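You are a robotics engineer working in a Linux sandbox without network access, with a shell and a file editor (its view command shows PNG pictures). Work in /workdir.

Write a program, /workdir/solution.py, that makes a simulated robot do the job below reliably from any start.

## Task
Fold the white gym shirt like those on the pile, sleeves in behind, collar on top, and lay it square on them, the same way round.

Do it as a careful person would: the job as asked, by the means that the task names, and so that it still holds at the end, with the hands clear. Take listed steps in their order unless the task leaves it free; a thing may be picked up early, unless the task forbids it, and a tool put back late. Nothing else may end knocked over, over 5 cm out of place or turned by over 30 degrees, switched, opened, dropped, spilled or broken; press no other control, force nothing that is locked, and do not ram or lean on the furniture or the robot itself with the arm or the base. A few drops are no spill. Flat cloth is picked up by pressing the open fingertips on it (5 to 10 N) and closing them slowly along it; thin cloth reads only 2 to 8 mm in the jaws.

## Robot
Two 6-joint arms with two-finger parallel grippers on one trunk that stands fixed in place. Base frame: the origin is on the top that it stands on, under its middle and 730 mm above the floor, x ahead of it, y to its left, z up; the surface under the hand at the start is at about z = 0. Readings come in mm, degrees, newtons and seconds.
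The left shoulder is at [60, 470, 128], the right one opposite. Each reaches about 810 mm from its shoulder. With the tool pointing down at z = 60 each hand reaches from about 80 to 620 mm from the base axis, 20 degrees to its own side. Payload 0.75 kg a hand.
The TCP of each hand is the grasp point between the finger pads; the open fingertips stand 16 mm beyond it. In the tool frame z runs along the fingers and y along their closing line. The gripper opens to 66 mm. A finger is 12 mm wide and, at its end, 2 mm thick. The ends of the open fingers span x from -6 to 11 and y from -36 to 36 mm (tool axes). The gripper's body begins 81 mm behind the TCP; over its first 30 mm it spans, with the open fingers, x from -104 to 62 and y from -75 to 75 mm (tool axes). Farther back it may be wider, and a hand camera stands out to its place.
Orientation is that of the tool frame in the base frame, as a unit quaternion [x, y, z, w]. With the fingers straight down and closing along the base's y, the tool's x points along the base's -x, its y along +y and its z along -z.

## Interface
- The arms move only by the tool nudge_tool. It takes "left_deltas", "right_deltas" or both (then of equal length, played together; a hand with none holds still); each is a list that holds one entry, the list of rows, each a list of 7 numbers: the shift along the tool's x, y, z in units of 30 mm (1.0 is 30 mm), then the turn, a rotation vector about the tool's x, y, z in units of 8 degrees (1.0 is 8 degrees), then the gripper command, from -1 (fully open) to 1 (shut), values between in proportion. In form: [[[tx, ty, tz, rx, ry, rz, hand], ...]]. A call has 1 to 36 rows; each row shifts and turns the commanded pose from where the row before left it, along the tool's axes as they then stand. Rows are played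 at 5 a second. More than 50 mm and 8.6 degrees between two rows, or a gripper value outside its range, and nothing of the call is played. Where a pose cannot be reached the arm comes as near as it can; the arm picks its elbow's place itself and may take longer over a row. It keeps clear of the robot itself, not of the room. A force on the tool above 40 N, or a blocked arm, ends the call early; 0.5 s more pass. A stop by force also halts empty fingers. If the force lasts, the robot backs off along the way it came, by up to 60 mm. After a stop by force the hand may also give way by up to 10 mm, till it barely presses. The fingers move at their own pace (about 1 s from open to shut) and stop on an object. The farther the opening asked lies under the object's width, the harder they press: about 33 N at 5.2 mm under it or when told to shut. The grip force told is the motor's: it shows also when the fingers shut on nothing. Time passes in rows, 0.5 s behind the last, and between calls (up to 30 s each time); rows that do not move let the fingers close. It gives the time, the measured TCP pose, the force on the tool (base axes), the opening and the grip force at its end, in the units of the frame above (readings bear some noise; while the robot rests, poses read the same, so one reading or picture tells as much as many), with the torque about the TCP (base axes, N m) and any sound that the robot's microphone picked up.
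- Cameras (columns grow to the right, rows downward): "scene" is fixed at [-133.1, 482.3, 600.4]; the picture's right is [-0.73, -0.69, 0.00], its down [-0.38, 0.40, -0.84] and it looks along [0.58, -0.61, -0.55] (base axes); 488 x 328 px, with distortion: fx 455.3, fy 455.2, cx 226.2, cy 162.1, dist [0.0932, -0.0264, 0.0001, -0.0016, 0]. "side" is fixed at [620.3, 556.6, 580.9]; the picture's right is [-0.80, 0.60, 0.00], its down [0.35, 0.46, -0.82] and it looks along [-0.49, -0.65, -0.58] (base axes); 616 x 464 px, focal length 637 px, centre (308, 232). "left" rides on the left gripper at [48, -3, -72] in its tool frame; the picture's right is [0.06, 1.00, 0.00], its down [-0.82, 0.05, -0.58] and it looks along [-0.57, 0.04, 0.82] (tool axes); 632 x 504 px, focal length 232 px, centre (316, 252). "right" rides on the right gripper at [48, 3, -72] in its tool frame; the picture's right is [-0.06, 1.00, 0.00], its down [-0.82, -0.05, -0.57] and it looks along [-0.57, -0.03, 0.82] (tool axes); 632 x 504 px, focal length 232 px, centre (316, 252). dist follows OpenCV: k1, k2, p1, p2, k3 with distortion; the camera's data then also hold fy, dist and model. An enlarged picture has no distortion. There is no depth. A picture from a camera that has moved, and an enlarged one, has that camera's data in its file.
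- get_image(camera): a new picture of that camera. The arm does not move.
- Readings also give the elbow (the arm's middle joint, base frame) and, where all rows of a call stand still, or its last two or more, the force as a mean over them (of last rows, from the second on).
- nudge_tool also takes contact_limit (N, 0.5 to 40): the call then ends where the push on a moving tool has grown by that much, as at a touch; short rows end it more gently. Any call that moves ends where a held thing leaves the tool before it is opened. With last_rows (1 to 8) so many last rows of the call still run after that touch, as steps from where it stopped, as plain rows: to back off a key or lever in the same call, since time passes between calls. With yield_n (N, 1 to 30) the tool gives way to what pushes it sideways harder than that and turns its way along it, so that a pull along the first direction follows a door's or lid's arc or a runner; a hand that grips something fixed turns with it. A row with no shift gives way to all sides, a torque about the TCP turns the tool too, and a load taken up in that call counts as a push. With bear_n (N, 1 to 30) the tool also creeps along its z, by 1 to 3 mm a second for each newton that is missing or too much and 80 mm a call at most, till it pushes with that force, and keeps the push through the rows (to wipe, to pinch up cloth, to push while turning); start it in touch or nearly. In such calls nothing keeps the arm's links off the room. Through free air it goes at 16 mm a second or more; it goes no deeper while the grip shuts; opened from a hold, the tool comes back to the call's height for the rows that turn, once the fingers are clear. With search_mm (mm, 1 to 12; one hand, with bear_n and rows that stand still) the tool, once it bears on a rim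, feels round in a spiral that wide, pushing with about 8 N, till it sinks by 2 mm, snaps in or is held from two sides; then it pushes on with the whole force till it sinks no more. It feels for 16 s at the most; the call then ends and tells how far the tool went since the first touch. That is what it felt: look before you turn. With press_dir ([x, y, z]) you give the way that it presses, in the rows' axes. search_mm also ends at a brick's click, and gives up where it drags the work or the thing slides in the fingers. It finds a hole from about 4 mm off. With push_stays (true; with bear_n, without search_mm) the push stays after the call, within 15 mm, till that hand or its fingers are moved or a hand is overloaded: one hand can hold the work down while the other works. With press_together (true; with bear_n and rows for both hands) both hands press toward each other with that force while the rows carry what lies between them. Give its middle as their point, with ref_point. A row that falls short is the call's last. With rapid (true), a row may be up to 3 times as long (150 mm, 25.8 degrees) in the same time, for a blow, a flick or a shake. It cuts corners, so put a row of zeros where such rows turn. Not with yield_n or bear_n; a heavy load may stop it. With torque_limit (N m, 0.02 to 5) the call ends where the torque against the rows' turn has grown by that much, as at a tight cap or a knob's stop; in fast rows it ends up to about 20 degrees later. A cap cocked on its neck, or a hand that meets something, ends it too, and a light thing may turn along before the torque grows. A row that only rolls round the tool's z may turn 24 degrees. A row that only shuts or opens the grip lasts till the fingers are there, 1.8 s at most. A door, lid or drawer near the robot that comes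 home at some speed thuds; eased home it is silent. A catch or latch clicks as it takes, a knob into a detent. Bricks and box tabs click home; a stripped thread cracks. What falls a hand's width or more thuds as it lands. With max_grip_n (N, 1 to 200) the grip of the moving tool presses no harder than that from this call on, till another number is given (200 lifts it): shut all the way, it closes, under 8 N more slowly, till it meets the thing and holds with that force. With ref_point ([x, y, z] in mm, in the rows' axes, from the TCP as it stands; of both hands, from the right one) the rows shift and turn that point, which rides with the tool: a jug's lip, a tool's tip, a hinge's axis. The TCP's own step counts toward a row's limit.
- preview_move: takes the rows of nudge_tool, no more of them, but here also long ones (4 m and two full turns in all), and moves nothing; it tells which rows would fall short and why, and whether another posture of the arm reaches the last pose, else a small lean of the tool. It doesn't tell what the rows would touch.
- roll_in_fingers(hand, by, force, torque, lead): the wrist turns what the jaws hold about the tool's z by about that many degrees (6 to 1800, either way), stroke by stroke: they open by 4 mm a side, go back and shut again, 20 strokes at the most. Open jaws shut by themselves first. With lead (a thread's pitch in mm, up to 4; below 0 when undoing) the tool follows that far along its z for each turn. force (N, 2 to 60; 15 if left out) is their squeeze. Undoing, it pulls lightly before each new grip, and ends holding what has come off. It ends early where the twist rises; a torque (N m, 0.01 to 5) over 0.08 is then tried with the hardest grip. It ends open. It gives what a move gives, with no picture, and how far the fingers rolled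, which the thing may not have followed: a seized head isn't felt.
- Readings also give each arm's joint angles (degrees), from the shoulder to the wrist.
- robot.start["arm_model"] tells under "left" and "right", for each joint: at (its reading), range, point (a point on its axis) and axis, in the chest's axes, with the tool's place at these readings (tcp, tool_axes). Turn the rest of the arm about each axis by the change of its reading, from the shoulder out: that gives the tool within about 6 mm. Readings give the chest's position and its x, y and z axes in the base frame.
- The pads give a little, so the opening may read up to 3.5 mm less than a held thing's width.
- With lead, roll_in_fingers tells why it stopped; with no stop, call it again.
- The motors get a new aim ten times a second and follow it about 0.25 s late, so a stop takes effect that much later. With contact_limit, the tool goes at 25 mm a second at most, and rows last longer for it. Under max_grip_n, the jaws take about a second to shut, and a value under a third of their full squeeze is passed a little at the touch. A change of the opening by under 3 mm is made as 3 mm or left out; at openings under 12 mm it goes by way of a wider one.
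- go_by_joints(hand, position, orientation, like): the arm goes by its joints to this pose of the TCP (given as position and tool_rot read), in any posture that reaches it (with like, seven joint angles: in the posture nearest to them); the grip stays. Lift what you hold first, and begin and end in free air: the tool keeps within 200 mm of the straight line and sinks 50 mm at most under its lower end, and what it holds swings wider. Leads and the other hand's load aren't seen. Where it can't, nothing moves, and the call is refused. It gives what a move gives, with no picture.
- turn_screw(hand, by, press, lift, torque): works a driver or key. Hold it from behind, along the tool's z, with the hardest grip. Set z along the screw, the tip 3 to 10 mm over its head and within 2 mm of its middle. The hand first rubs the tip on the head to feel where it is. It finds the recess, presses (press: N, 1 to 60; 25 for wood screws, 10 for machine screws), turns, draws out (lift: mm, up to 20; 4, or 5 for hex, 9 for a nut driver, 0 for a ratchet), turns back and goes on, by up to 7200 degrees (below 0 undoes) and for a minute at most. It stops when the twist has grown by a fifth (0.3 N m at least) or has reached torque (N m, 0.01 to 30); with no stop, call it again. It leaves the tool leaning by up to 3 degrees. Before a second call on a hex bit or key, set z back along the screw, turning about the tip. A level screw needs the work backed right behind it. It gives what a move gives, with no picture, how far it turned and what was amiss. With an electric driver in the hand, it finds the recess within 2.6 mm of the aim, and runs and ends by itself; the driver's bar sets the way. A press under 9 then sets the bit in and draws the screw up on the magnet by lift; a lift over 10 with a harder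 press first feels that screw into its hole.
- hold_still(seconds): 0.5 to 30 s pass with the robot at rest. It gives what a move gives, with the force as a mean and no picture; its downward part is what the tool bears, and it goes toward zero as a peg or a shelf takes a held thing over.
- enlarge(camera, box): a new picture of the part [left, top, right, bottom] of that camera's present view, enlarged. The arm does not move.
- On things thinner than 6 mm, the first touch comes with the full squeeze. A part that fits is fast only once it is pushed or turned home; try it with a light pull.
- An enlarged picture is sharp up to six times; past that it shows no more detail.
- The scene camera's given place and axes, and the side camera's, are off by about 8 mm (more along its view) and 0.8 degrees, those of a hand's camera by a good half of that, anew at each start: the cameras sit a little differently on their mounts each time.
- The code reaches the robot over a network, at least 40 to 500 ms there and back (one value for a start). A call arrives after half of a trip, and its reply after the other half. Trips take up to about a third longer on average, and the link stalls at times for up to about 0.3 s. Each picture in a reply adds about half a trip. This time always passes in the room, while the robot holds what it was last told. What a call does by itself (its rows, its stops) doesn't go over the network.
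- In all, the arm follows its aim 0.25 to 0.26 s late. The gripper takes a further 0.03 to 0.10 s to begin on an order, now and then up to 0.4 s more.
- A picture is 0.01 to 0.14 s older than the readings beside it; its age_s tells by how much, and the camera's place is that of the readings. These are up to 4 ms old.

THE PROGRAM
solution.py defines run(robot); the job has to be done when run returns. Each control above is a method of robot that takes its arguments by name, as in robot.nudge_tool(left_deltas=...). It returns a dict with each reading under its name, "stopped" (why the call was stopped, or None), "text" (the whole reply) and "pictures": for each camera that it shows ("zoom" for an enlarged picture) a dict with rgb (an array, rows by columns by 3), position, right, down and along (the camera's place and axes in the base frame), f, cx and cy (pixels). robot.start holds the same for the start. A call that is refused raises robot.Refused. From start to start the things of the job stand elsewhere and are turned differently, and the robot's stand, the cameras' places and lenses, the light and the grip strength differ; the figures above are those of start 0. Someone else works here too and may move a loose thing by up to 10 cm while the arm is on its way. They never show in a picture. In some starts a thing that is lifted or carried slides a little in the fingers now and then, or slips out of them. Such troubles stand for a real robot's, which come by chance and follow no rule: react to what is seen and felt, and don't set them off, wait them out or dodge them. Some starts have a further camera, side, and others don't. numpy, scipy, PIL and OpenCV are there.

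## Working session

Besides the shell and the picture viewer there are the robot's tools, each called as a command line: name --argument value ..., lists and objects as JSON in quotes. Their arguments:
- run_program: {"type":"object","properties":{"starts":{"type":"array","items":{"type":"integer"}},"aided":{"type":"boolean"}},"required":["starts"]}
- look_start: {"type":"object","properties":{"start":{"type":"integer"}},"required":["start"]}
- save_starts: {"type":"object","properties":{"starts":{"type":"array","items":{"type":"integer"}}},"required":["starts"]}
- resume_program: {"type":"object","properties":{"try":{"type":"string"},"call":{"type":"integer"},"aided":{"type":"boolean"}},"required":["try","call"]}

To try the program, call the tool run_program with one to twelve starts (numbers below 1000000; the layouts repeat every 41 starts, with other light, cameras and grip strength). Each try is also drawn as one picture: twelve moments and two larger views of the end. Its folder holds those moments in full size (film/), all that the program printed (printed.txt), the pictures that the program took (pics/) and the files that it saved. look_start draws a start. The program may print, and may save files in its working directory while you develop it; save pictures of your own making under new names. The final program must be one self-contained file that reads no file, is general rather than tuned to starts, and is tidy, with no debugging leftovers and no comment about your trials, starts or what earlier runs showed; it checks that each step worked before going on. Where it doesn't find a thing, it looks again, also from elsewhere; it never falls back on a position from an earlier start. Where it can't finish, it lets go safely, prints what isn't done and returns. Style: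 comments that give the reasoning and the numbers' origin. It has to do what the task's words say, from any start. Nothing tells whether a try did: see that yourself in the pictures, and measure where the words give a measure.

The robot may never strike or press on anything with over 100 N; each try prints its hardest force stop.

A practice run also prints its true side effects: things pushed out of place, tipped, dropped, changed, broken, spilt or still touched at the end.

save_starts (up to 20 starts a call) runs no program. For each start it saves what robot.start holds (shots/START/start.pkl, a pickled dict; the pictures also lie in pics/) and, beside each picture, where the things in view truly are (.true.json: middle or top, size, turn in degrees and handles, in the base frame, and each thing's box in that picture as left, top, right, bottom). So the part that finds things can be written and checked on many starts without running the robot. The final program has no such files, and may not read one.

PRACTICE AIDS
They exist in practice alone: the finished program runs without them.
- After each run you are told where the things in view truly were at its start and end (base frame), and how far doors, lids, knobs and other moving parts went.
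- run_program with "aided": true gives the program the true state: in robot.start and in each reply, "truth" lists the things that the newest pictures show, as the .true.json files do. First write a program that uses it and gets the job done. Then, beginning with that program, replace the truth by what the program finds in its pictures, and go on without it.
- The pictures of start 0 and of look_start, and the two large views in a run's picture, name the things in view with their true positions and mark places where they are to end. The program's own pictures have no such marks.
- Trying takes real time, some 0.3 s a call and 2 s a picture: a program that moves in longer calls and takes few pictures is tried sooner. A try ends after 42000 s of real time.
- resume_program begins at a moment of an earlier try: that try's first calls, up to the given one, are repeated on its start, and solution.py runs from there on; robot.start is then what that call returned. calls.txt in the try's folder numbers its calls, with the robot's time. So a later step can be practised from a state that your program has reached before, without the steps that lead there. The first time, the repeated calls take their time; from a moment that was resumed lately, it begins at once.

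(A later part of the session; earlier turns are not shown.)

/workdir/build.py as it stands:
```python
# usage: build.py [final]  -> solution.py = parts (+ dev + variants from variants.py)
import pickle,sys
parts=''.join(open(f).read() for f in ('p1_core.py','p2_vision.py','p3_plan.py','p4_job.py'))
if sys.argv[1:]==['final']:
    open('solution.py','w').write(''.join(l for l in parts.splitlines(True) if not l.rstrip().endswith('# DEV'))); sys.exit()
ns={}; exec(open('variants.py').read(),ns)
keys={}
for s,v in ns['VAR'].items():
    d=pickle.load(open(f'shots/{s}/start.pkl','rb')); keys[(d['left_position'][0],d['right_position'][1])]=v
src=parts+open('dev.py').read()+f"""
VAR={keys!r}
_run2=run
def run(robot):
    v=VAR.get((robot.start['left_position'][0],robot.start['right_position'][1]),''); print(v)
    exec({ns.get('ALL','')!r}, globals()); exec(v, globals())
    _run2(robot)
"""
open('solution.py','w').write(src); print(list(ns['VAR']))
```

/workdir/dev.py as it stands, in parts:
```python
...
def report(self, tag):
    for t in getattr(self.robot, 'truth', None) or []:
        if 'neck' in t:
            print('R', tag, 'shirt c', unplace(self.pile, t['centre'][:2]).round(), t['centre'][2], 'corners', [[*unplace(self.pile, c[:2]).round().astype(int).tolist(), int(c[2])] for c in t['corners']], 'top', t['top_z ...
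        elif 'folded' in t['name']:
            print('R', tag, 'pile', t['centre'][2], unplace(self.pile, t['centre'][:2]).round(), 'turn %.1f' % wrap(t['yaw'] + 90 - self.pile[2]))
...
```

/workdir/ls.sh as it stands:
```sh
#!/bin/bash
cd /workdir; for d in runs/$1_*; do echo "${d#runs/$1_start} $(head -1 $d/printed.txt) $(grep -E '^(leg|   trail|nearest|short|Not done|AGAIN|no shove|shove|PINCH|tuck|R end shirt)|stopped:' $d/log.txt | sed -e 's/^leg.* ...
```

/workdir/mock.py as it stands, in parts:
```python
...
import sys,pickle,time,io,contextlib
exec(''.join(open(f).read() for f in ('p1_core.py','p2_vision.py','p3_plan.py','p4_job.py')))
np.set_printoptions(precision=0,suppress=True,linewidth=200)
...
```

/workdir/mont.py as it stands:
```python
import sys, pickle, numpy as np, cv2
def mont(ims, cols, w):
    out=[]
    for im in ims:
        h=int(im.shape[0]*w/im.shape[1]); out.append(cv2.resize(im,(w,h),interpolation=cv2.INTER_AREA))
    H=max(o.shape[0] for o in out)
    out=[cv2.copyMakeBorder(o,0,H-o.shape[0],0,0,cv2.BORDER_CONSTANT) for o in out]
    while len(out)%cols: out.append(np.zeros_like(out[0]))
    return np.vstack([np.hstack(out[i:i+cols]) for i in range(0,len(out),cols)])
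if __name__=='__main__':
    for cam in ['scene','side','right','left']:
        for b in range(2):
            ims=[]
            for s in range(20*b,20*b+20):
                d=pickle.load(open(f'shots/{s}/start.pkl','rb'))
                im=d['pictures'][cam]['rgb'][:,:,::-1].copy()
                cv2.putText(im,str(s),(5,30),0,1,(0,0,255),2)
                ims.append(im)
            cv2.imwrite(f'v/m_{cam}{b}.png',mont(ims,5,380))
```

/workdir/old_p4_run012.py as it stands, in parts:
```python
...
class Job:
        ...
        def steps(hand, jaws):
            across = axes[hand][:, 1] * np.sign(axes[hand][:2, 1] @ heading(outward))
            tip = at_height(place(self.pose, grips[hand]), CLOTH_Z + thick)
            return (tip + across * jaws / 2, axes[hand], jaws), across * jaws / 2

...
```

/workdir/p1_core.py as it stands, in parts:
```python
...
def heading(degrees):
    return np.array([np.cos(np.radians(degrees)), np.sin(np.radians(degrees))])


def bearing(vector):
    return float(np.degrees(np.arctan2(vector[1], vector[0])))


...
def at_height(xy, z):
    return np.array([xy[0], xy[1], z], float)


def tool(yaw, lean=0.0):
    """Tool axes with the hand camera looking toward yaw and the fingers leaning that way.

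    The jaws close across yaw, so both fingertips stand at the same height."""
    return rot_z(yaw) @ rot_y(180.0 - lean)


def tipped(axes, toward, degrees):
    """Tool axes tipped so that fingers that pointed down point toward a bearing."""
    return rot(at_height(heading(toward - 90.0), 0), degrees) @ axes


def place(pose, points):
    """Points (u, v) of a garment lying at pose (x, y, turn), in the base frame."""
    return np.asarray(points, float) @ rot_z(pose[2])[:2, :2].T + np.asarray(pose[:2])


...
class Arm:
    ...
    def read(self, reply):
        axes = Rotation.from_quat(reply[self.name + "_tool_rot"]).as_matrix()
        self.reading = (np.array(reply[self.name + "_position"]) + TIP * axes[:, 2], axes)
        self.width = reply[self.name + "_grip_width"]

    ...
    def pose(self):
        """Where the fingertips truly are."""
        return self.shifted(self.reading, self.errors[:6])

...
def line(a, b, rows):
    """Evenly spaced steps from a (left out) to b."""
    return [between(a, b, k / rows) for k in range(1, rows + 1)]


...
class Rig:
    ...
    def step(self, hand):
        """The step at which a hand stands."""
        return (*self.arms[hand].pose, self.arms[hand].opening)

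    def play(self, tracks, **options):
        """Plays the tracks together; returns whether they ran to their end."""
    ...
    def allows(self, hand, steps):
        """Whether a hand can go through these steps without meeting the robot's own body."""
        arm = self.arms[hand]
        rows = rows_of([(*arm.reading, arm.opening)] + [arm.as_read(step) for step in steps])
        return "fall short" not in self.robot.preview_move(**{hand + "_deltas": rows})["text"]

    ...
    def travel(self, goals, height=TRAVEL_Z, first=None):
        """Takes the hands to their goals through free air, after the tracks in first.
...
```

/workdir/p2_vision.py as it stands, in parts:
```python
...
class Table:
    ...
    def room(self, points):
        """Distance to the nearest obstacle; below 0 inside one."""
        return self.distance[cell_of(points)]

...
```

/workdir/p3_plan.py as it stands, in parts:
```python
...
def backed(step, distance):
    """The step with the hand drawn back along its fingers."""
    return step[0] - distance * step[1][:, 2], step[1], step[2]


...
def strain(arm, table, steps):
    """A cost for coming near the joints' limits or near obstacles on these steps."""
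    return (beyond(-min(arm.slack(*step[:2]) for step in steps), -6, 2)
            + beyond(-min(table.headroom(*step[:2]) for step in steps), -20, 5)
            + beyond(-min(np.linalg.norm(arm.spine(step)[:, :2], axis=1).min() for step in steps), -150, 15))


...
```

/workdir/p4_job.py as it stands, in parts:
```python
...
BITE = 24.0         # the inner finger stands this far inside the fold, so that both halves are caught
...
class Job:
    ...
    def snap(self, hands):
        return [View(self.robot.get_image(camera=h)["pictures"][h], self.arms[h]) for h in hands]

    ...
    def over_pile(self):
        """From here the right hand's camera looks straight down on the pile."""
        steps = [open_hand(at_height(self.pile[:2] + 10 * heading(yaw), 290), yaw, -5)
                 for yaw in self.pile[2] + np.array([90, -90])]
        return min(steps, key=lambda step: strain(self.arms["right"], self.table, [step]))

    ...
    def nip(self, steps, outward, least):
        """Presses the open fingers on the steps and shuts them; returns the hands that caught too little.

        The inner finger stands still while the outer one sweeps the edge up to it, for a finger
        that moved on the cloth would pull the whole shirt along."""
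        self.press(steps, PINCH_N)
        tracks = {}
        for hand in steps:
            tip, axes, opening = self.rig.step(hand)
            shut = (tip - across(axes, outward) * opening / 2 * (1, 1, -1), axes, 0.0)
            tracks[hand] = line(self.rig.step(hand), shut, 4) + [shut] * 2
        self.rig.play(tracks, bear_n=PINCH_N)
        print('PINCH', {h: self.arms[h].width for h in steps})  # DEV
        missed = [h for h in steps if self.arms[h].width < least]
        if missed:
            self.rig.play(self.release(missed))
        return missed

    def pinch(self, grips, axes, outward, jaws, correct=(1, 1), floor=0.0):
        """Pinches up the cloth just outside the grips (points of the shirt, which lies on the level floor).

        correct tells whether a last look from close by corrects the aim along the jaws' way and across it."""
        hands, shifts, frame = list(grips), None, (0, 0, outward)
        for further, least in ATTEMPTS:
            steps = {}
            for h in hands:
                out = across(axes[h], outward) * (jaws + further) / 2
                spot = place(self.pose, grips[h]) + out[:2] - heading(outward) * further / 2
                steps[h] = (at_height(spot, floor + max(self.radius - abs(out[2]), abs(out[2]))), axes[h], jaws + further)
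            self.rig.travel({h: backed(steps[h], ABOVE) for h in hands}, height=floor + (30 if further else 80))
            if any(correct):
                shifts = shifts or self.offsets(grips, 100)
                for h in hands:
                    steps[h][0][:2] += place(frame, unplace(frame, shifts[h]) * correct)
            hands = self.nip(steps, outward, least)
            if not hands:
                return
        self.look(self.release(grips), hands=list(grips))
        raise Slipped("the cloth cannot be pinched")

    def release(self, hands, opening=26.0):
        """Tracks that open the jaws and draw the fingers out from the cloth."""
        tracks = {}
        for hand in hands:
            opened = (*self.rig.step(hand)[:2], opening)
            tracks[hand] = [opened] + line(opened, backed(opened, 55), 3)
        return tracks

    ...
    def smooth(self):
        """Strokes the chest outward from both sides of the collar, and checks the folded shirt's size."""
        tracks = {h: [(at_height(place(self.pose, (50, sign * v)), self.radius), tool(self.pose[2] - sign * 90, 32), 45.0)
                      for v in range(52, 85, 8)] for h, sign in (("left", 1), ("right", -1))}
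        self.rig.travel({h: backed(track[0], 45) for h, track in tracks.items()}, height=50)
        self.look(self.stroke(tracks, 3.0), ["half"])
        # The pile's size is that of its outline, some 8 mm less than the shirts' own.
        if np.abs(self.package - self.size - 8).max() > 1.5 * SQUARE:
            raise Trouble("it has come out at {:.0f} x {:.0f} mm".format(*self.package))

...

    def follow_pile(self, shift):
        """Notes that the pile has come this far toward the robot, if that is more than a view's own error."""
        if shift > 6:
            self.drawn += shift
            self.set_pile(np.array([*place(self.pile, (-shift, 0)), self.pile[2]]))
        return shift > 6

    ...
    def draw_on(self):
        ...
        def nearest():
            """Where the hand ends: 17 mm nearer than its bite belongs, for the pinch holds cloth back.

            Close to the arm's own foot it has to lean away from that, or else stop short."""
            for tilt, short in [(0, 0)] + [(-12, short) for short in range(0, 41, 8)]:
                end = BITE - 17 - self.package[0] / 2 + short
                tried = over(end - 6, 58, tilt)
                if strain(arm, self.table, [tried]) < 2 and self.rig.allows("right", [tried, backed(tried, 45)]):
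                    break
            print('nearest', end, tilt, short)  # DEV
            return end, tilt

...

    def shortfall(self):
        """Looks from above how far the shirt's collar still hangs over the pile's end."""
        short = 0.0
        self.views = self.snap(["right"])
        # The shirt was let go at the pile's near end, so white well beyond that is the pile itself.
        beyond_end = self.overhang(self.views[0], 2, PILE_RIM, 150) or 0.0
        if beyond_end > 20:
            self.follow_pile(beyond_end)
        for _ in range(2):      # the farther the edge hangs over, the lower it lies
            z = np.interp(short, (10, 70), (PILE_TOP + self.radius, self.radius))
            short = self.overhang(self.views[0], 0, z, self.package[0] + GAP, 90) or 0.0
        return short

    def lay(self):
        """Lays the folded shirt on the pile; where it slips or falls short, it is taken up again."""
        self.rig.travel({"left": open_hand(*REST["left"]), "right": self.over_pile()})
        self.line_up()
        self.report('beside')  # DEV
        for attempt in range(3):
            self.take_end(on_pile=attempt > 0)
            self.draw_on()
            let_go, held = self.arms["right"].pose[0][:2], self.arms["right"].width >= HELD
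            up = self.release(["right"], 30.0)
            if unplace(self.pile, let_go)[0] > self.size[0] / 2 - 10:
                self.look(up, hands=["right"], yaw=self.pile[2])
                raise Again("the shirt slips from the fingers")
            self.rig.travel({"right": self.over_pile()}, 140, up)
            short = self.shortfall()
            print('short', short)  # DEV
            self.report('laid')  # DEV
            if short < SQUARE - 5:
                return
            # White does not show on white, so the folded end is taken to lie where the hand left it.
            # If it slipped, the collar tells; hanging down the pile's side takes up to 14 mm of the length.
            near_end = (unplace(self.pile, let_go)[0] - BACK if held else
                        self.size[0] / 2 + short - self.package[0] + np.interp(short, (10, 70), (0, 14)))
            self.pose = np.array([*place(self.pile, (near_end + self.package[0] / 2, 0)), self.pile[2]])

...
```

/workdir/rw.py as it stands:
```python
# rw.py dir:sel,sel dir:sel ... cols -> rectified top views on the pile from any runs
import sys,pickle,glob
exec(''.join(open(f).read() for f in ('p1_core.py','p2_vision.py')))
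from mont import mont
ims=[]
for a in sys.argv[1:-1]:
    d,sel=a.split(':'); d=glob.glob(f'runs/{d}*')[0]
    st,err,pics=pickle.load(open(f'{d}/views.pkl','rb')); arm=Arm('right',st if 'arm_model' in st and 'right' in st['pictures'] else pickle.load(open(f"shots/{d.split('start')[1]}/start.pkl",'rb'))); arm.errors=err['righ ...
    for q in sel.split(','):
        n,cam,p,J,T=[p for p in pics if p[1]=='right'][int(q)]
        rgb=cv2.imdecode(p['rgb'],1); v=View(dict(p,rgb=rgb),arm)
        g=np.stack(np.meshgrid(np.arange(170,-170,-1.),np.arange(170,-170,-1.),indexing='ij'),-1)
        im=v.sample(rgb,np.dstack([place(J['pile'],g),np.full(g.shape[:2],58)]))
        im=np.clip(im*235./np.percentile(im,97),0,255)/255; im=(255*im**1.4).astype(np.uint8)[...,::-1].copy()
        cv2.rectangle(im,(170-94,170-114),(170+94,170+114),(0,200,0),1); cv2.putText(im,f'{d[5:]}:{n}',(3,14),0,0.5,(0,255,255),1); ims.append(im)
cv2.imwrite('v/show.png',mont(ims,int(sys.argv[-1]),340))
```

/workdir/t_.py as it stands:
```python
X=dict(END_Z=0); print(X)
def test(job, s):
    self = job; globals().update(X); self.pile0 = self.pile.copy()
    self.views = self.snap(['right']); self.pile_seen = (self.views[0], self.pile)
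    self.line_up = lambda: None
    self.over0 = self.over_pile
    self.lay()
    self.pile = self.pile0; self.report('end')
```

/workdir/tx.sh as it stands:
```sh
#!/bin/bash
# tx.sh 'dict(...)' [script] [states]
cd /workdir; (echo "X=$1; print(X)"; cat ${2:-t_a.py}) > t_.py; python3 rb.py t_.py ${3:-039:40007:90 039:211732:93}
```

View /workdir/v/show.png

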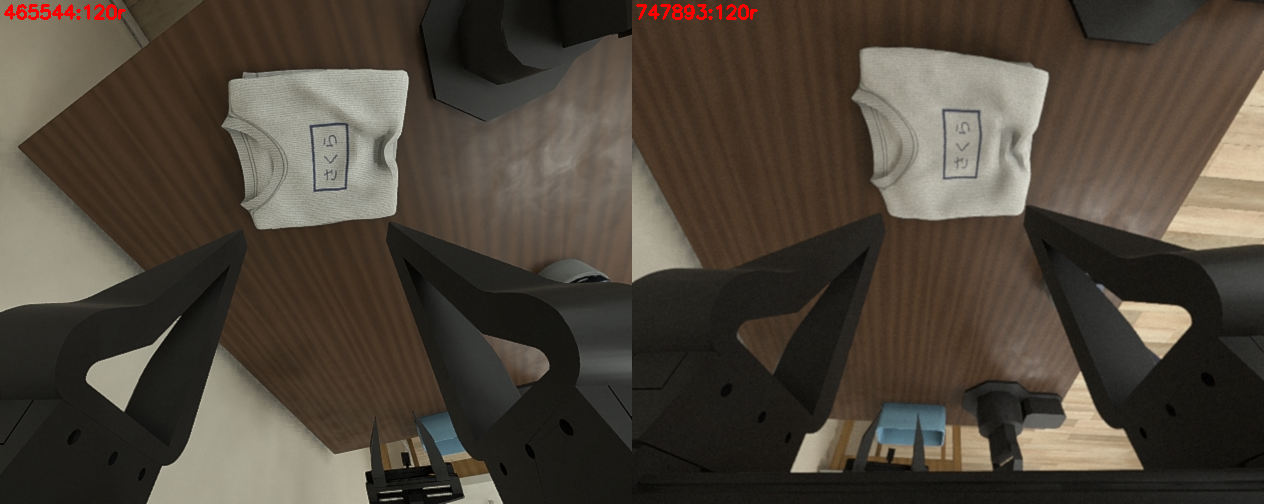

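```bash
cd /workdir && grep -A14 "#113 pic" runs/047_start465544/log.txt | cut -c1-160; cat > t_b.py <<'EOF'
def test(job, s):
    self = job; arm = self.arms['right']; P = dict(path=[(0, 62, 0, 0), (14, 54, 0, 0)], after=[], opening=30.); P.update(X)
    end = BITE - 17 - self.package[0] / 2; yaw = bearing(-arm.pose[1][:2, 0]) - 90
    def over(u, z, tilt, w=0.0): return at_height(place(self.pile, (end + u, 6)), z), tipped(tool(yaw + 90), yaw, tilt), w
    def pull(*a, **k):
        here, there = self.rig.step("right"), over(*a)
        self.rig.play({"right": line(here, there, max(int(np.linalg.norm(there[0] - here[0]) / 28) + 1, 2 if there[2] else 1))}, **k)
    for a in P['path']: pull(*a)
    if 'code' in P: exec(P['code'])
    self.rig.travel({"right": self.over_pile()}, 140, self.release(["right"], max(P['opening'], arm.opening)))
    self.snap(['right'])
    if 'code2' in P:
        exec(P['code2']); self.snap(['right'])
    self.report('end')
EOF
./tx.sh 'dict(path=[(0,62,0,0),(14,54,0,0),(14,54,0,30),(-12,52,0,30)])' t_b.py 047:465544:113
```

```text
  #113 pic right
leg -77 z 106 tw 2 given 2.0
  #114 nudge_tool rows=2 {} t=167.8 (+1.5) wall=3917
      r tip [ 254.1 -394.5   69.5] err [5.2 2.5 7.4] rot [ 0.2 -1.2  0.2] F [ 0.  -0.8  2.2] w 3.2
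  #115 nudge_tool rows=1 {} t=168.6 (+0.8) wall=3987
      r tip [ 261.2 -399.9   53.9] err [-0.7  2.5 -0.1] rot [ 0.2 -0.1 -0.2] F [-0.2  1.8  4.1] w 3.2
  #116 nudge_tool rows=10 {} t=172.6 (+4.0) wall=4131
      r tip [ 342.6 -433.7  280.7] err [-2.7 -1.4 -9.2] rot [0.2 0.8 0.3] F [-4.5 -1.  -3.8] w 66.0
  #117 pic right
overhang 0 43 [-7.8 -4.4  3.1]
overhang 0 43 [-7.8 -4.4  3.1]
short 3.1132074119102833
overhang 0 43 [-7.8 -4.4  3.1]
overhang 1 45 [ 9.2 14.3 16.5]
overhang 2 45 [-5.1  0.5  2.2]
```

resume_program --try "047_start465544" --call 113 --aided true

```text
start 465544: the program ran to its end; ended at 175 s after 7 calls; force stops 0; side effects: none; picture: runs/048_start465544/film.png
truly, at the start (base frame, mm): white gym shirt middle [327.0, 107.0, 2.0], its own corners (two of the hem, then the upper outer ends) [[100.0, -66.0, 2.0], [91.0, 267.0, 2.0], [435.0, 363.0, 3.0], [449.0, -142.0, 3.0]], the middle of its top edge [530.0, 113.0, 2.0], 100% lying open; peg basket middle [312.0, 470.0, 35.0], turned -90.0 degrees; folded gym shirt middle [337.0, -442.0, 31.0], turned -112.0 degrees; folded gym shirt middle [342.0, -448.0, 10.0], turned -115.0 degrees
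truly, at the end (base frame, mm): white gym shirt middle [331.0, -434.0, 52.0], its own corners (two of the hem, then the upper outer ends) [[435.0, -421.0, 50.0], [396.0, -504.0, 50.0], [370.0, -397.0, 51.0], [345.0, -494.0, 55.0]], the middle of its top edge [441.0, -472.0, 43.0], 29% lying open; peg basket middle [312.0, 470.0, 35.0], turned -90.0 degrees; folded gym shirt middle [337.0, -442.0, 31.0], turned -112.0 degrees; folded gym shirt middle [342.0, -448.0, 10.0], turned -115.0 degrees
{'path': [(0, 62, 0, 0), (14, 54, 0, 0), (14, 54, 0, 30), (-12, 52, 0, 30)]}
```

```bash
cd /workdir; grep -E "^R end shirt|r tip" runs/048_start465544/log.txt | cut -c1-170; ./tx.sh 'dict(path=[(0,62,0,0),(4,54,30,0)])' t_b.py 047:465544:113
```

```text
      r tip [ 254.4 -395.3   69.1] err [5.4 1.7 7. ] rot [ 0.3 -1.3 -0. ] F [1.2 0.  2.7] w 3.2
      r tip [ 261.8 -399.5   53.9] err [-0.1  2.8 -0.1] rot [ 0.3 -0.3  0.2] F [-0.9  1.2  5. ] w 3.2
      r tip [ 261.4 -402.3   52.2] err [-0.5  0.1 -1.8] rot [0.2 0.2 0. ] F [-1.1  0.   1.8] w 29.6
      r tip [ 238.9 -396.7   49.2] err [ 1.1 -4.  -2.7] rot [-0.3  0.8 -0.5] F [ 6.   1.5 -0.3] w 29.8
      r tip [ 336.6 -429.1  288.1] err [-8.7  3.1 -1.9] rot [0.3 0.  0.5] F [-4.6 -0.4 -3.5] w 65.7
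R end shirt c [-13.   3.] 52.0 corners [[-115, 89, 56], [-110, -84, 45], [95, -87, 56], [93, 97, 62]] top 73.0 neck [104.  10.] 43.0
```

resume_program --try "047_start465544" --call 113 --aided true

```text
start 465544: the program ran to its end; ended at 174 s after 5 calls; force stops 0; side effects: none; picture: runs/049_start465544/film.png
truly, at the start (base frame, mm): white gym shirt middle [327.0, 107.0, 2.0], its own corners (two of the hem, then the upper outer ends) [[100.0, -66.0, 2.0], [91.0, 267.0, 2.0], [435.0, 363.0, 3.0], [449.0, -142.0, 3.0]], the middle of its top edge [530.0, 113.0, 2.0], 100% lying open; peg basket middle [312.0, 470.0, 35.0], turned -90.0 degrees; folded gym shirt middle [337.0, -442.0, 31.0], turned -112.0 degrees; folded gym shirt middle [342.0, -448.0, 10.0], turned -115.0 degrees
truly, at the end (base frame, mm): white gym shirt middle [331.0, -434.0, 52.0], its own corners (two of the hem, then the upper outer ends) [[435.0, -421.0, 50.0], [396.0, -503.0, 50.0], [370.0, -397.0, 51.0], [345.0, -494.0, 55.0]], the middle of its top edge [441.0, -472.0, 43.0], 29% lying open; peg basket middle [312.0, 470.0, 35.0], turned -90.0 degrees; folded gym shirt middle [337.0, -442.0, 31.0], turned -112.0 degrees; folded gym shirt middle [342.0, -448.0, 10.0], turned -115.0 degrees
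{'path': [(0, 62, 0, 0), (4, 54, 30, 0)]}
```

```bash
cd /workdir && ./tx.sh 'dict(path=[(0,62,0,0),(14,54,0,0),(14,54,0,30),(8,48,0,64)])' t_b.py 047:465544:113
```

```text
(no output)
```

resume_program --try "047_start465544" --call 113 --aided true

```text
start 465544: the program ran to its end; ended at 175 s after 7 calls; force stops 0; side effects: none; picture: runs/050_start465544/film.png
truly, at the start (base frame, mm): white gym shirt middle [327.0, 107.0, 2.0], its own corners (two of the hem, then the upper outer ends) [[100.0, -66.0, 2.0], [91.0, 267.0, 2.0], [435.0, 363.0, 3.0], [449.0, -142.0, 3.0]], the middle of its top edge [530.0, 113.0, 2.0], 100% lying open; peg basket middle [312.0, 470.0, 35.0], turned -90.0 degrees; folded gym shirt middle [337.0, -442.0, 31.0], turned -112.0 degrees; folded gym shirt middle [342.0, -448.0, 10.0], turned -115.0 degrees
truly, at the end (base frame, mm): white gym shirt middle [332.0, -434.0, 52.0], its own corners (two of the hem, then the upper outer ends) [[435.0, -421.0, 50.0], [396.0, -504.0, 50.0], [371.0, -397.0, 50.0], [346.0, -494.0, 55.0]], the middle of its top edge [442.0, -472.0, 43.0], 28% lying open; peg basket middle [312.0, 470.0, 35.0], turned -90.0 degrees; folded gym shirt middle [337.0, -442.0, 31.0], turned -112.0 degrees; folded gym shirt middle [342.0, -448.0, 10.0], turned -115.0 degrees
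{'path': [(0, 62, 0, 0), (14, 54, 0, 0), (14, 54, 0, 30), (8, 48, 0, 64)]}
```

```bash
cd /workdir && ./tx.sh 'dict(path=[(0,72,0,0),(10,66,0,0)])' t_b.py 047:465544:113
```

```text
(no output)
```

resume_program --try "047_start465544" --call 113 --aided true

```text
start 465544: the program ran to its end; ended at 173 s after 5 calls; force stops 0; side effects: none; picture: runs/051_start465544/film.png
truly, at the start (base frame, mm): white gym shirt middle [327.0, 107.0, 2.0], its own corners (two of the hem, then the upper outer ends) [[100.0, -66.0, 2.0], [91.0, 267.0, 2.0], [435.0, 363.0, 3.0], [449.0, -142.0, 3.0]], the middle of its top edge [530.0, 113.0, 2.0], 100% lying open; peg basket middle [312.0, 470.0, 35.0], turned -90.0 degrees; folded gym shirt middle [337.0, -442.0, 31.0], turned -112.0 degrees; folded gym shirt middle [342.0, -448.0, 10.0], turned -115.0 degrees
truly, at the end (base frame, mm): white gym shirt middle [329.0, -432.0, 53.0], its own corners (two of the hem, then the upper outer ends) [[433.0, -420.0, 50.0], [393.0, -503.0, 50.0], [368.0, -396.0, 51.0], [343.0, -493.0, 55.0]], the middle of its top edge [439.0, -472.0, 43.0], 29% lying open; peg basket middle [312.0, 470.0, 35.0], turned -90.0 degrees; folded gym shirt middle [337.0, -442.0, 31.0], turned -112.0 degrees; folded gym shirt middle [342.0, -448.0, 10.0], turned -115.0 degrees
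{'path': [(0, 72, 0, 0), (10, 66, 0, 0)]}
```

```bash
cd /workdir && ./tx.sh 'dict(path=[(0,62,0,0),(14,54,0,0),(14,54,0,30),(-6,66,0,30),(-25,72,0,30)])' t_b.py 047:465544:113
```

```text
(no output)
```

resume_program --try "047_start465544" --call 113 --aided true

```text
start 465544: the program ran to its end; ended at 176 s after 8 calls; force stops 0; side effects: none; picture: runs/052_start465544/film.png
truly, at the start (base frame, mm): white gym shirt middle [327.0, 107.0, 2.0], its own corners (two of the hem, then the upper outer ends) [[100.0, -66.0, 2.0], [91.0, 267.0, 2.0], [435.0, 363.0, 3.0], [449.0, -142.0, 3.0]], the middle of its top edge [530.0, 113.0, 2.0], 100% lying open; peg basket middle [312.0, 470.0, 35.0], turned -90.0 degrees; folded gym shirt middle [337.0, -442.0, 31.0], turned -112.0 degrees; folded gym shirt middle [342.0, -448.0, 10.0], turned -115.0 degrees
truly, at the end (base frame, mm): white gym shirt middle [331.0, -434.0, 52.0], its own corners (two of the hem, then the upper outer ends) [[435.0, -421.0, 50.0], [396.0, -503.0, 50.0], [370.0, -397.0, 51.0], [345.0, -494.0, 55.0]], the middle of its top edge [441.0, -472.0, 43.0], 29% lying open; peg basket middle [312.0, 470.0, 35.0], turned -90.0 degrees; folded gym shirt middle [337.0, -442.0, 31.0], turned -112.0 degrees; folded gym shirt middle [342.0, -448.0, 10.0], turned -115.0 degrees
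{'path': [(0, 62, 0, 0), (14, 54, 0, 0), (14, 54, 0, 30), (-6, 66, 0, 30), (-25, 72, 0, 30)]}
```

```bash
cd /workdir; for r in 048 049 050 051 052; do head -1 runs/${r}_*/printed.txt; grep -E "^R end (shirt|pile 31)|stopped|Error" runs/${r}_*/log.txt | cut -c1-170; done; python3 rw.py 047_start465544:-1 048:-1 049:-1 050:-1 051:-1 052:-1 3
```

```text
{'path': [(0, 62, 0, 0), (14, 54, 0, 0), (14, 54, 0, 30), (-12, 52, 0, 30)]}
R end shirt c [-13.   3.] 52.0 corners [[-115, 89, 56], [-110, -84, 45], [95, -87, 56], [93, 97, 62]] top 73.0 neck [104.  10.] 43.0
R end pile 31.0 [-4. -2.] turn 0.3
{'path': [(0, 62, 0, 0), (4, 54, 30, 0)]}
R end shirt c [-13.   3.] 52.0 corners [[-115, 90, 56], [-111, -85, 45], [95, -87, 57], [92, 98, 58]] top 73.0 neck [104.  10.] 43.0
R end pile 31.0 [-4. -2.] turn 0.3
{'path': [(0, 62, 0, 0), (14, 54, 0, 0), (14, 54, 0, 30), (8, 48, 0, 64)]}
R end shirt c [-12.   3.] 52.0 corners [[-113, 87, 62], [-110, -83, 46], [95, -88, 55], [94, 99, 56]] top 74.0 neck [105.  10.] 43.0
R end pile 31.0 [-4. -2.] turn 0.3
{'path': [(0, 72, 0, 0), (10, 66, 0, 0)]}
R end shirt c [-15.   4.] 53.0 corners [[-115, 90, 59], [-114, -80, 44], [92, -88, 55], [92, 98, 57]] top 79.0 neck [102.   9.] 43.0
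R end pile 31.0 [-4. -2.] turn 0.3
{'path': [(0, 62, 0, 0), (14, 54, 0, 0), (14, 54, 0, 30), (-6, 66, 0, 30), (-25, 72, 0, 30)]}
R end shirt c [-13.   3.] 52.0 corners [[-114, 89, 57], [-110, -83, 45], [95, -87, 55], [93, 98, 57]] top 74.0 neck [104.  10.] 43.0
R end pile 31.0 [-4. -2.] turn 0.3
```

View /workdir/v/show.png

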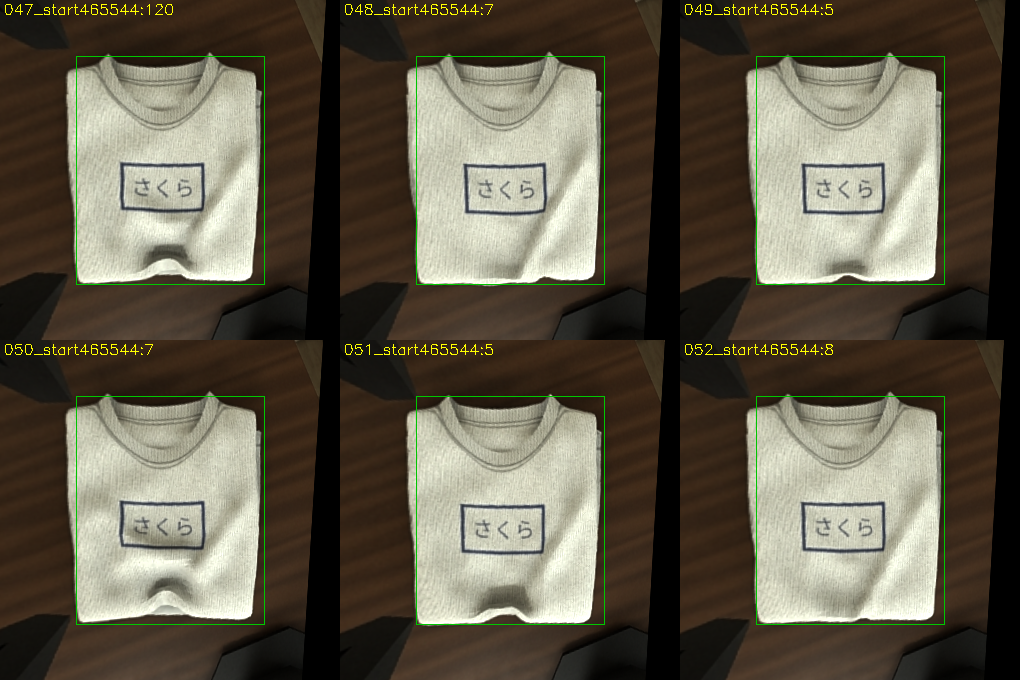

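```bash
cd /workdir && python3 - <<'EOF'
s=open('p4_job.py').read()
s=s.replace('''    def shortfall(self):
''','''    def wipe_off(self):
        """A track that opens the jaws and leaves over the folded end, which strokes the pinched-up lip flat.

        It rises slowly, so that the inner finger only brushes, and is cut short by the arm's own foot."""
        tip, axes, _ = self.rig.step("right")
        track = [(tip - at_height(out * heading(self.pile[2]), -up), axes, 30.0)
                 for out, up in ((0, 0), (9, 2), (18, 4), (27, 6), (36, 14))]
        while len(track) > 1 and not self.rig.allows("right", track):
            track.pop()
        print('wipe', len(track))  # DEV
        return {"right": track + line(track[-1], backed(track[-1], 45), 2)}

    def shortfall(self):
''')
s=s.replace('''            up = self.release(["right"], 30.0)
            if unplace''','''            up = self.wipe_off() if held else self.release(["right"])
            if unplace''')
s=s.replace('''                steps[h] = (at_height(spot, floor + max(self.radius - abs(out[2]), abs(out[2]))), axes[h], jaws + further)
''','''                z = floor + max(self.radius - abs(out[2]), abs(out[2]))
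                steps[h] = (at_height(spot, z), axes[h], jaws + further)
''')
s=s.replace('''        tracks = {h: [(at_height(place(self.pose, (50, sign * v)), self.radius), tool(self.pose[2] - sign * 90, 32), 45.0)
                      for v in range(52, 85, 8)] for h, sign in (("left", 1), ("right", -1))}
''','''        tracks = {}
        for hand, sign in (("left", 1), ("right", -1)):
            spots = place(self.pose, [(50, sign * v) for v in range(52, 85, 8)])
            tracks[hand] = [(at_height(spot, self.radius), tool(self.pose[2] - sign * 90, 32), 45.0) for spot in spots]
''')
open('p4_job.py','w').write(s)
t=open('t_b.py').read().replace('self.release(["right"], max(P[\'opening\'], arm.opening))','self.wipe_off()')
open('t_b.py','w').write(t)
EOF
sed -i 's/|nearest|short|/|nearest|wipe|short|/' ls.sh; ./tx.sh 'dict()' t_b.py 047:465544:113
```

```text
(no output)
```

resume_program --try "047_start465544" --call 113 --aided true

```text
start 465544: the program ran to its end; ended at 174 s after 6 calls; force stops 0; side effects: none; picture: runs/053_start465544/film.png
truly, at the start (base frame, mm): white gym shirt middle [327.0, 107.0, 2.0], its own corners (two of the hem, then the upper outer ends) [[100.0, -66.0, 2.0], [91.0, 267.0, 2.0], [435.0, 363.0, 3.0], [449.0, -142.0, 3.0]], the middle of its top edge [530.0, 113.0, 2.0], 100% lying open; peg basket middle [312.0, 470.0, 35.0], turned -90.0 degrees; folded gym shirt middle [337.0, -442.0, 31.0], turned -112.0 degrees; folded gym shirt middle [342.0, -448.0, 10.0], turned -115.0 degrees
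truly, at the end (base frame, mm): white gym shirt middle [331.0, -433.0, 52.0], its own corners (two of the hem, then the upper outer ends) [[435.0, -421.0, 50.0], [396.0, -504.0, 50.0], [370.0, -397.0, 51.0], [345.0, -494.0, 55.0]], the middle of its top edge [442.0, -472.0, 43.0], 29% lying open; peg basket middle [312.0, 470.0, 35.0], turned -90.0 degrees; folded gym shirt middle [337.0, -442.0, 31.0], turned -112.0 degrees; folded gym shirt middle [342.0, -448.0, 10.0], turned -115.0 degrees
{}
```

```bash
cd /workdir; d=$(ls -d runs/0* | tail -1); echo $d; cut -c1-170 $d/log.txt | tail -20; python3 rw.py 047_start465544:-1 $(basename $d):-1 2
```

```text
runs/053_start465544
state 465544
  #1 hold_still rows=0 {'seconds': 0.5} t=167.8 (+167.8) wall=29
  #2 nudge_tool rows=2 {} t=168.9 (+1.1) wall=54
      r tip [ 254.5 -395.6   69.4] err [5.5 1.5 7.3] rot [ 0.5 -1.4  0. ] F [ 0.5 -0.2  3. ] w 3.2
  #3 nudge_tool rows=1 {} t=169.8 (+0.9) wall=77
      r tip [ 260.6 -399.3   53.1] err [-1.3  3.1 -0.9] rot [0.2 0.  0.2] F [0.8 1.7 4.3] w 3.2
  #4 preview_move rows=5 {} t=0.0 (+-169.8) wall=84
wipe 5
  #5 nudge_tool rows=14 {} t=173.9 (+4.1) wall=146
      r tip [ 342.2 -431.9  281.9] err [-3.1  0.3 -8. ] rot [-0.1  0.7  0.1] F [-4.4 -1.7 -4.8] w 66.0
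  #6 pic right [[435, -421, 50], [396, -504, 50], [370, -397, 51], [345, -494, 55]] [442.0, -472.0, 43.0] 73.0
R end shirt c [-13.   4.] 52.0 corners [[-114, 90, 57], [-110, -83, 45], [95, -87, 57], [93, 98, 58]] top 73.0 neck [105.  10.] 43.0
R end pile 31.0 [-4. -2.] turn 0.3
R end pile 10.0 [ 3. -6.] turn -2.7
END t=174 wall=147
```

View /workdir/v/show.png

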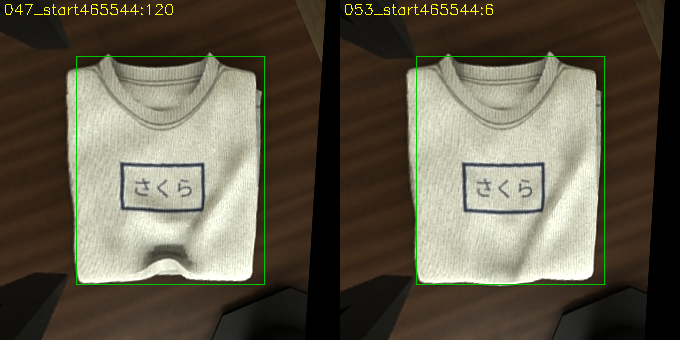

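```bash
cd /workdir && python3 mock.py 32,17,3,11,34,1,6 2>&1 | grep -E "^(==|nearest|wipe|Not|The|Trace|.*Error|   !!)" | tr '\n' '|'; echo; echo "VAR={}" > variants.py; python3 build.py; python3 -c "
import random; random.seed(54)
print([l+41*random.randrange(100,24000) for l in (32,17,11,34,21,19,36,20,5,14,29,10)])"
```

```text
== 32|nearest -106.42591684541766 0 0|wipe 5|   !! call rows 14 slack 99 14 gap 505 handgap 314 head -443 post 145 t=165|The shirt lies folded on the pile.|== 17|   !! call rows 10 slack -0 19 gap 369 handgap 162 head 73 post 317 t=44|   !! call rows 2 slack -1 16 gap 371 handgap 167 head 23 post 297 t=46|nearest -105.876381255038 0 0|wipe 5|The shirt lies folded on the pile.|== 3|   !! call rows 2 slack -0 16 gap 371 handgap 167 head 23 post 295 t=45|nearest -106.1922869291454 -12 0|wipe 4|The shirt lies folded on the pile.|== 11|   !! call rows 2 slack -1 16 gap 368 handgap 163 head 23 post 289 t=48|nearest -106.0 0 0|wipe 5|The shirt lies folded on the pile.|== 34|   !! call rows 10 slack 18 -1 gap 404 handgap 250 head 999 post 321 t=3|   !! call rows 3 slack 8 -1 gap 221 handgap 41 head 53 post 430 t=107|   !! call rows 5 slack 8 -1 gap 221 handgap 41 head 53 post 430 t=108|nearest -105.6871787960928 0 0|wipe 5|The shirt lies folded on the pile.|== 1|   !! call rows 2 slack -0 16 gap 370 handgap 165 head 23 post 295 t=45|nearest -105.73771693287527 0 0|wipe 5|The shirt lies folded on the pile.|== 6|   !! call rows 10 slack -0 19 gap 368 handgap 161 head 72 post 317 t=46|   !! call rows 2 slack -1 16 gap 370 handgap 166 head 23 post 297 t=48|nearest -106.0 0 0|wipe 5|The shirt lies folded on the pile.|
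[]
[188796, 593820, 751172, 404376, 653028, 659094, 515160, 298336, 603935, 447529, 779808, 517430]
```

```bash
cd /workdir && python3 - <<'EOF'
s=open('p4_job.py').read()
s=s.replace('''        It rises slowly, so that the inner finger only brushes, and is cut short by the arm's own foot."""''','''        It rises slowly, so that the inner finger only brushes, and is cut short where there is no room."""''')
s=s.replace('''        while len(track) > 1 and not self.rig.allows("right", track):
''','''        while len(track) > 1 and not self.has_room(track[-1]):
''')
s=s.replace('''                tried = over(end - 6, 58, tilt)
                if strain(arm, self.table, [tried]) < 2 and self.rig.allows("right", [tried, backed(tried, 45)]):
                    break
''','''                if self.has_room(over(end - 6, 58, tilt)):
                    break
''')
s=s.replace('''    def follow_pile(self, shift):
''','''    def has_room(self, step):
        """Whether the right hand can go to a step and draw back from it, clear of the post and the arm's foot."""
        return strain(self.arms["right"], self.table, [step]) < 2 and self.rig.allows("right", [step, backed(step, 45)])

    def follow_pile(self, shift):
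''')
open('p4_job.py','w').write(s)
EOF
python3 mock.py 32,17,3,11 2>&1 | grep -E "^(==|nearest|wipe|Not|The|Trace|.*Error|   !!.*head -)" | tr '\n' '|'; python3 build.py
```

```text
== 32|nearest -106.42591684541766 0 0|wipe 3|The shirt lies folded on the pile.|== 17|nearest -105.876381255038 0 0|wipe 5|The shirt lies folded on the pile.|== 3|nearest -106.1922869291454 -12 0|wipe 4|The shirt lies folded on the pile.|== 11|nearest -106.0 0 0|wipe 5|The shirt lies folded on the pile.|[]
```

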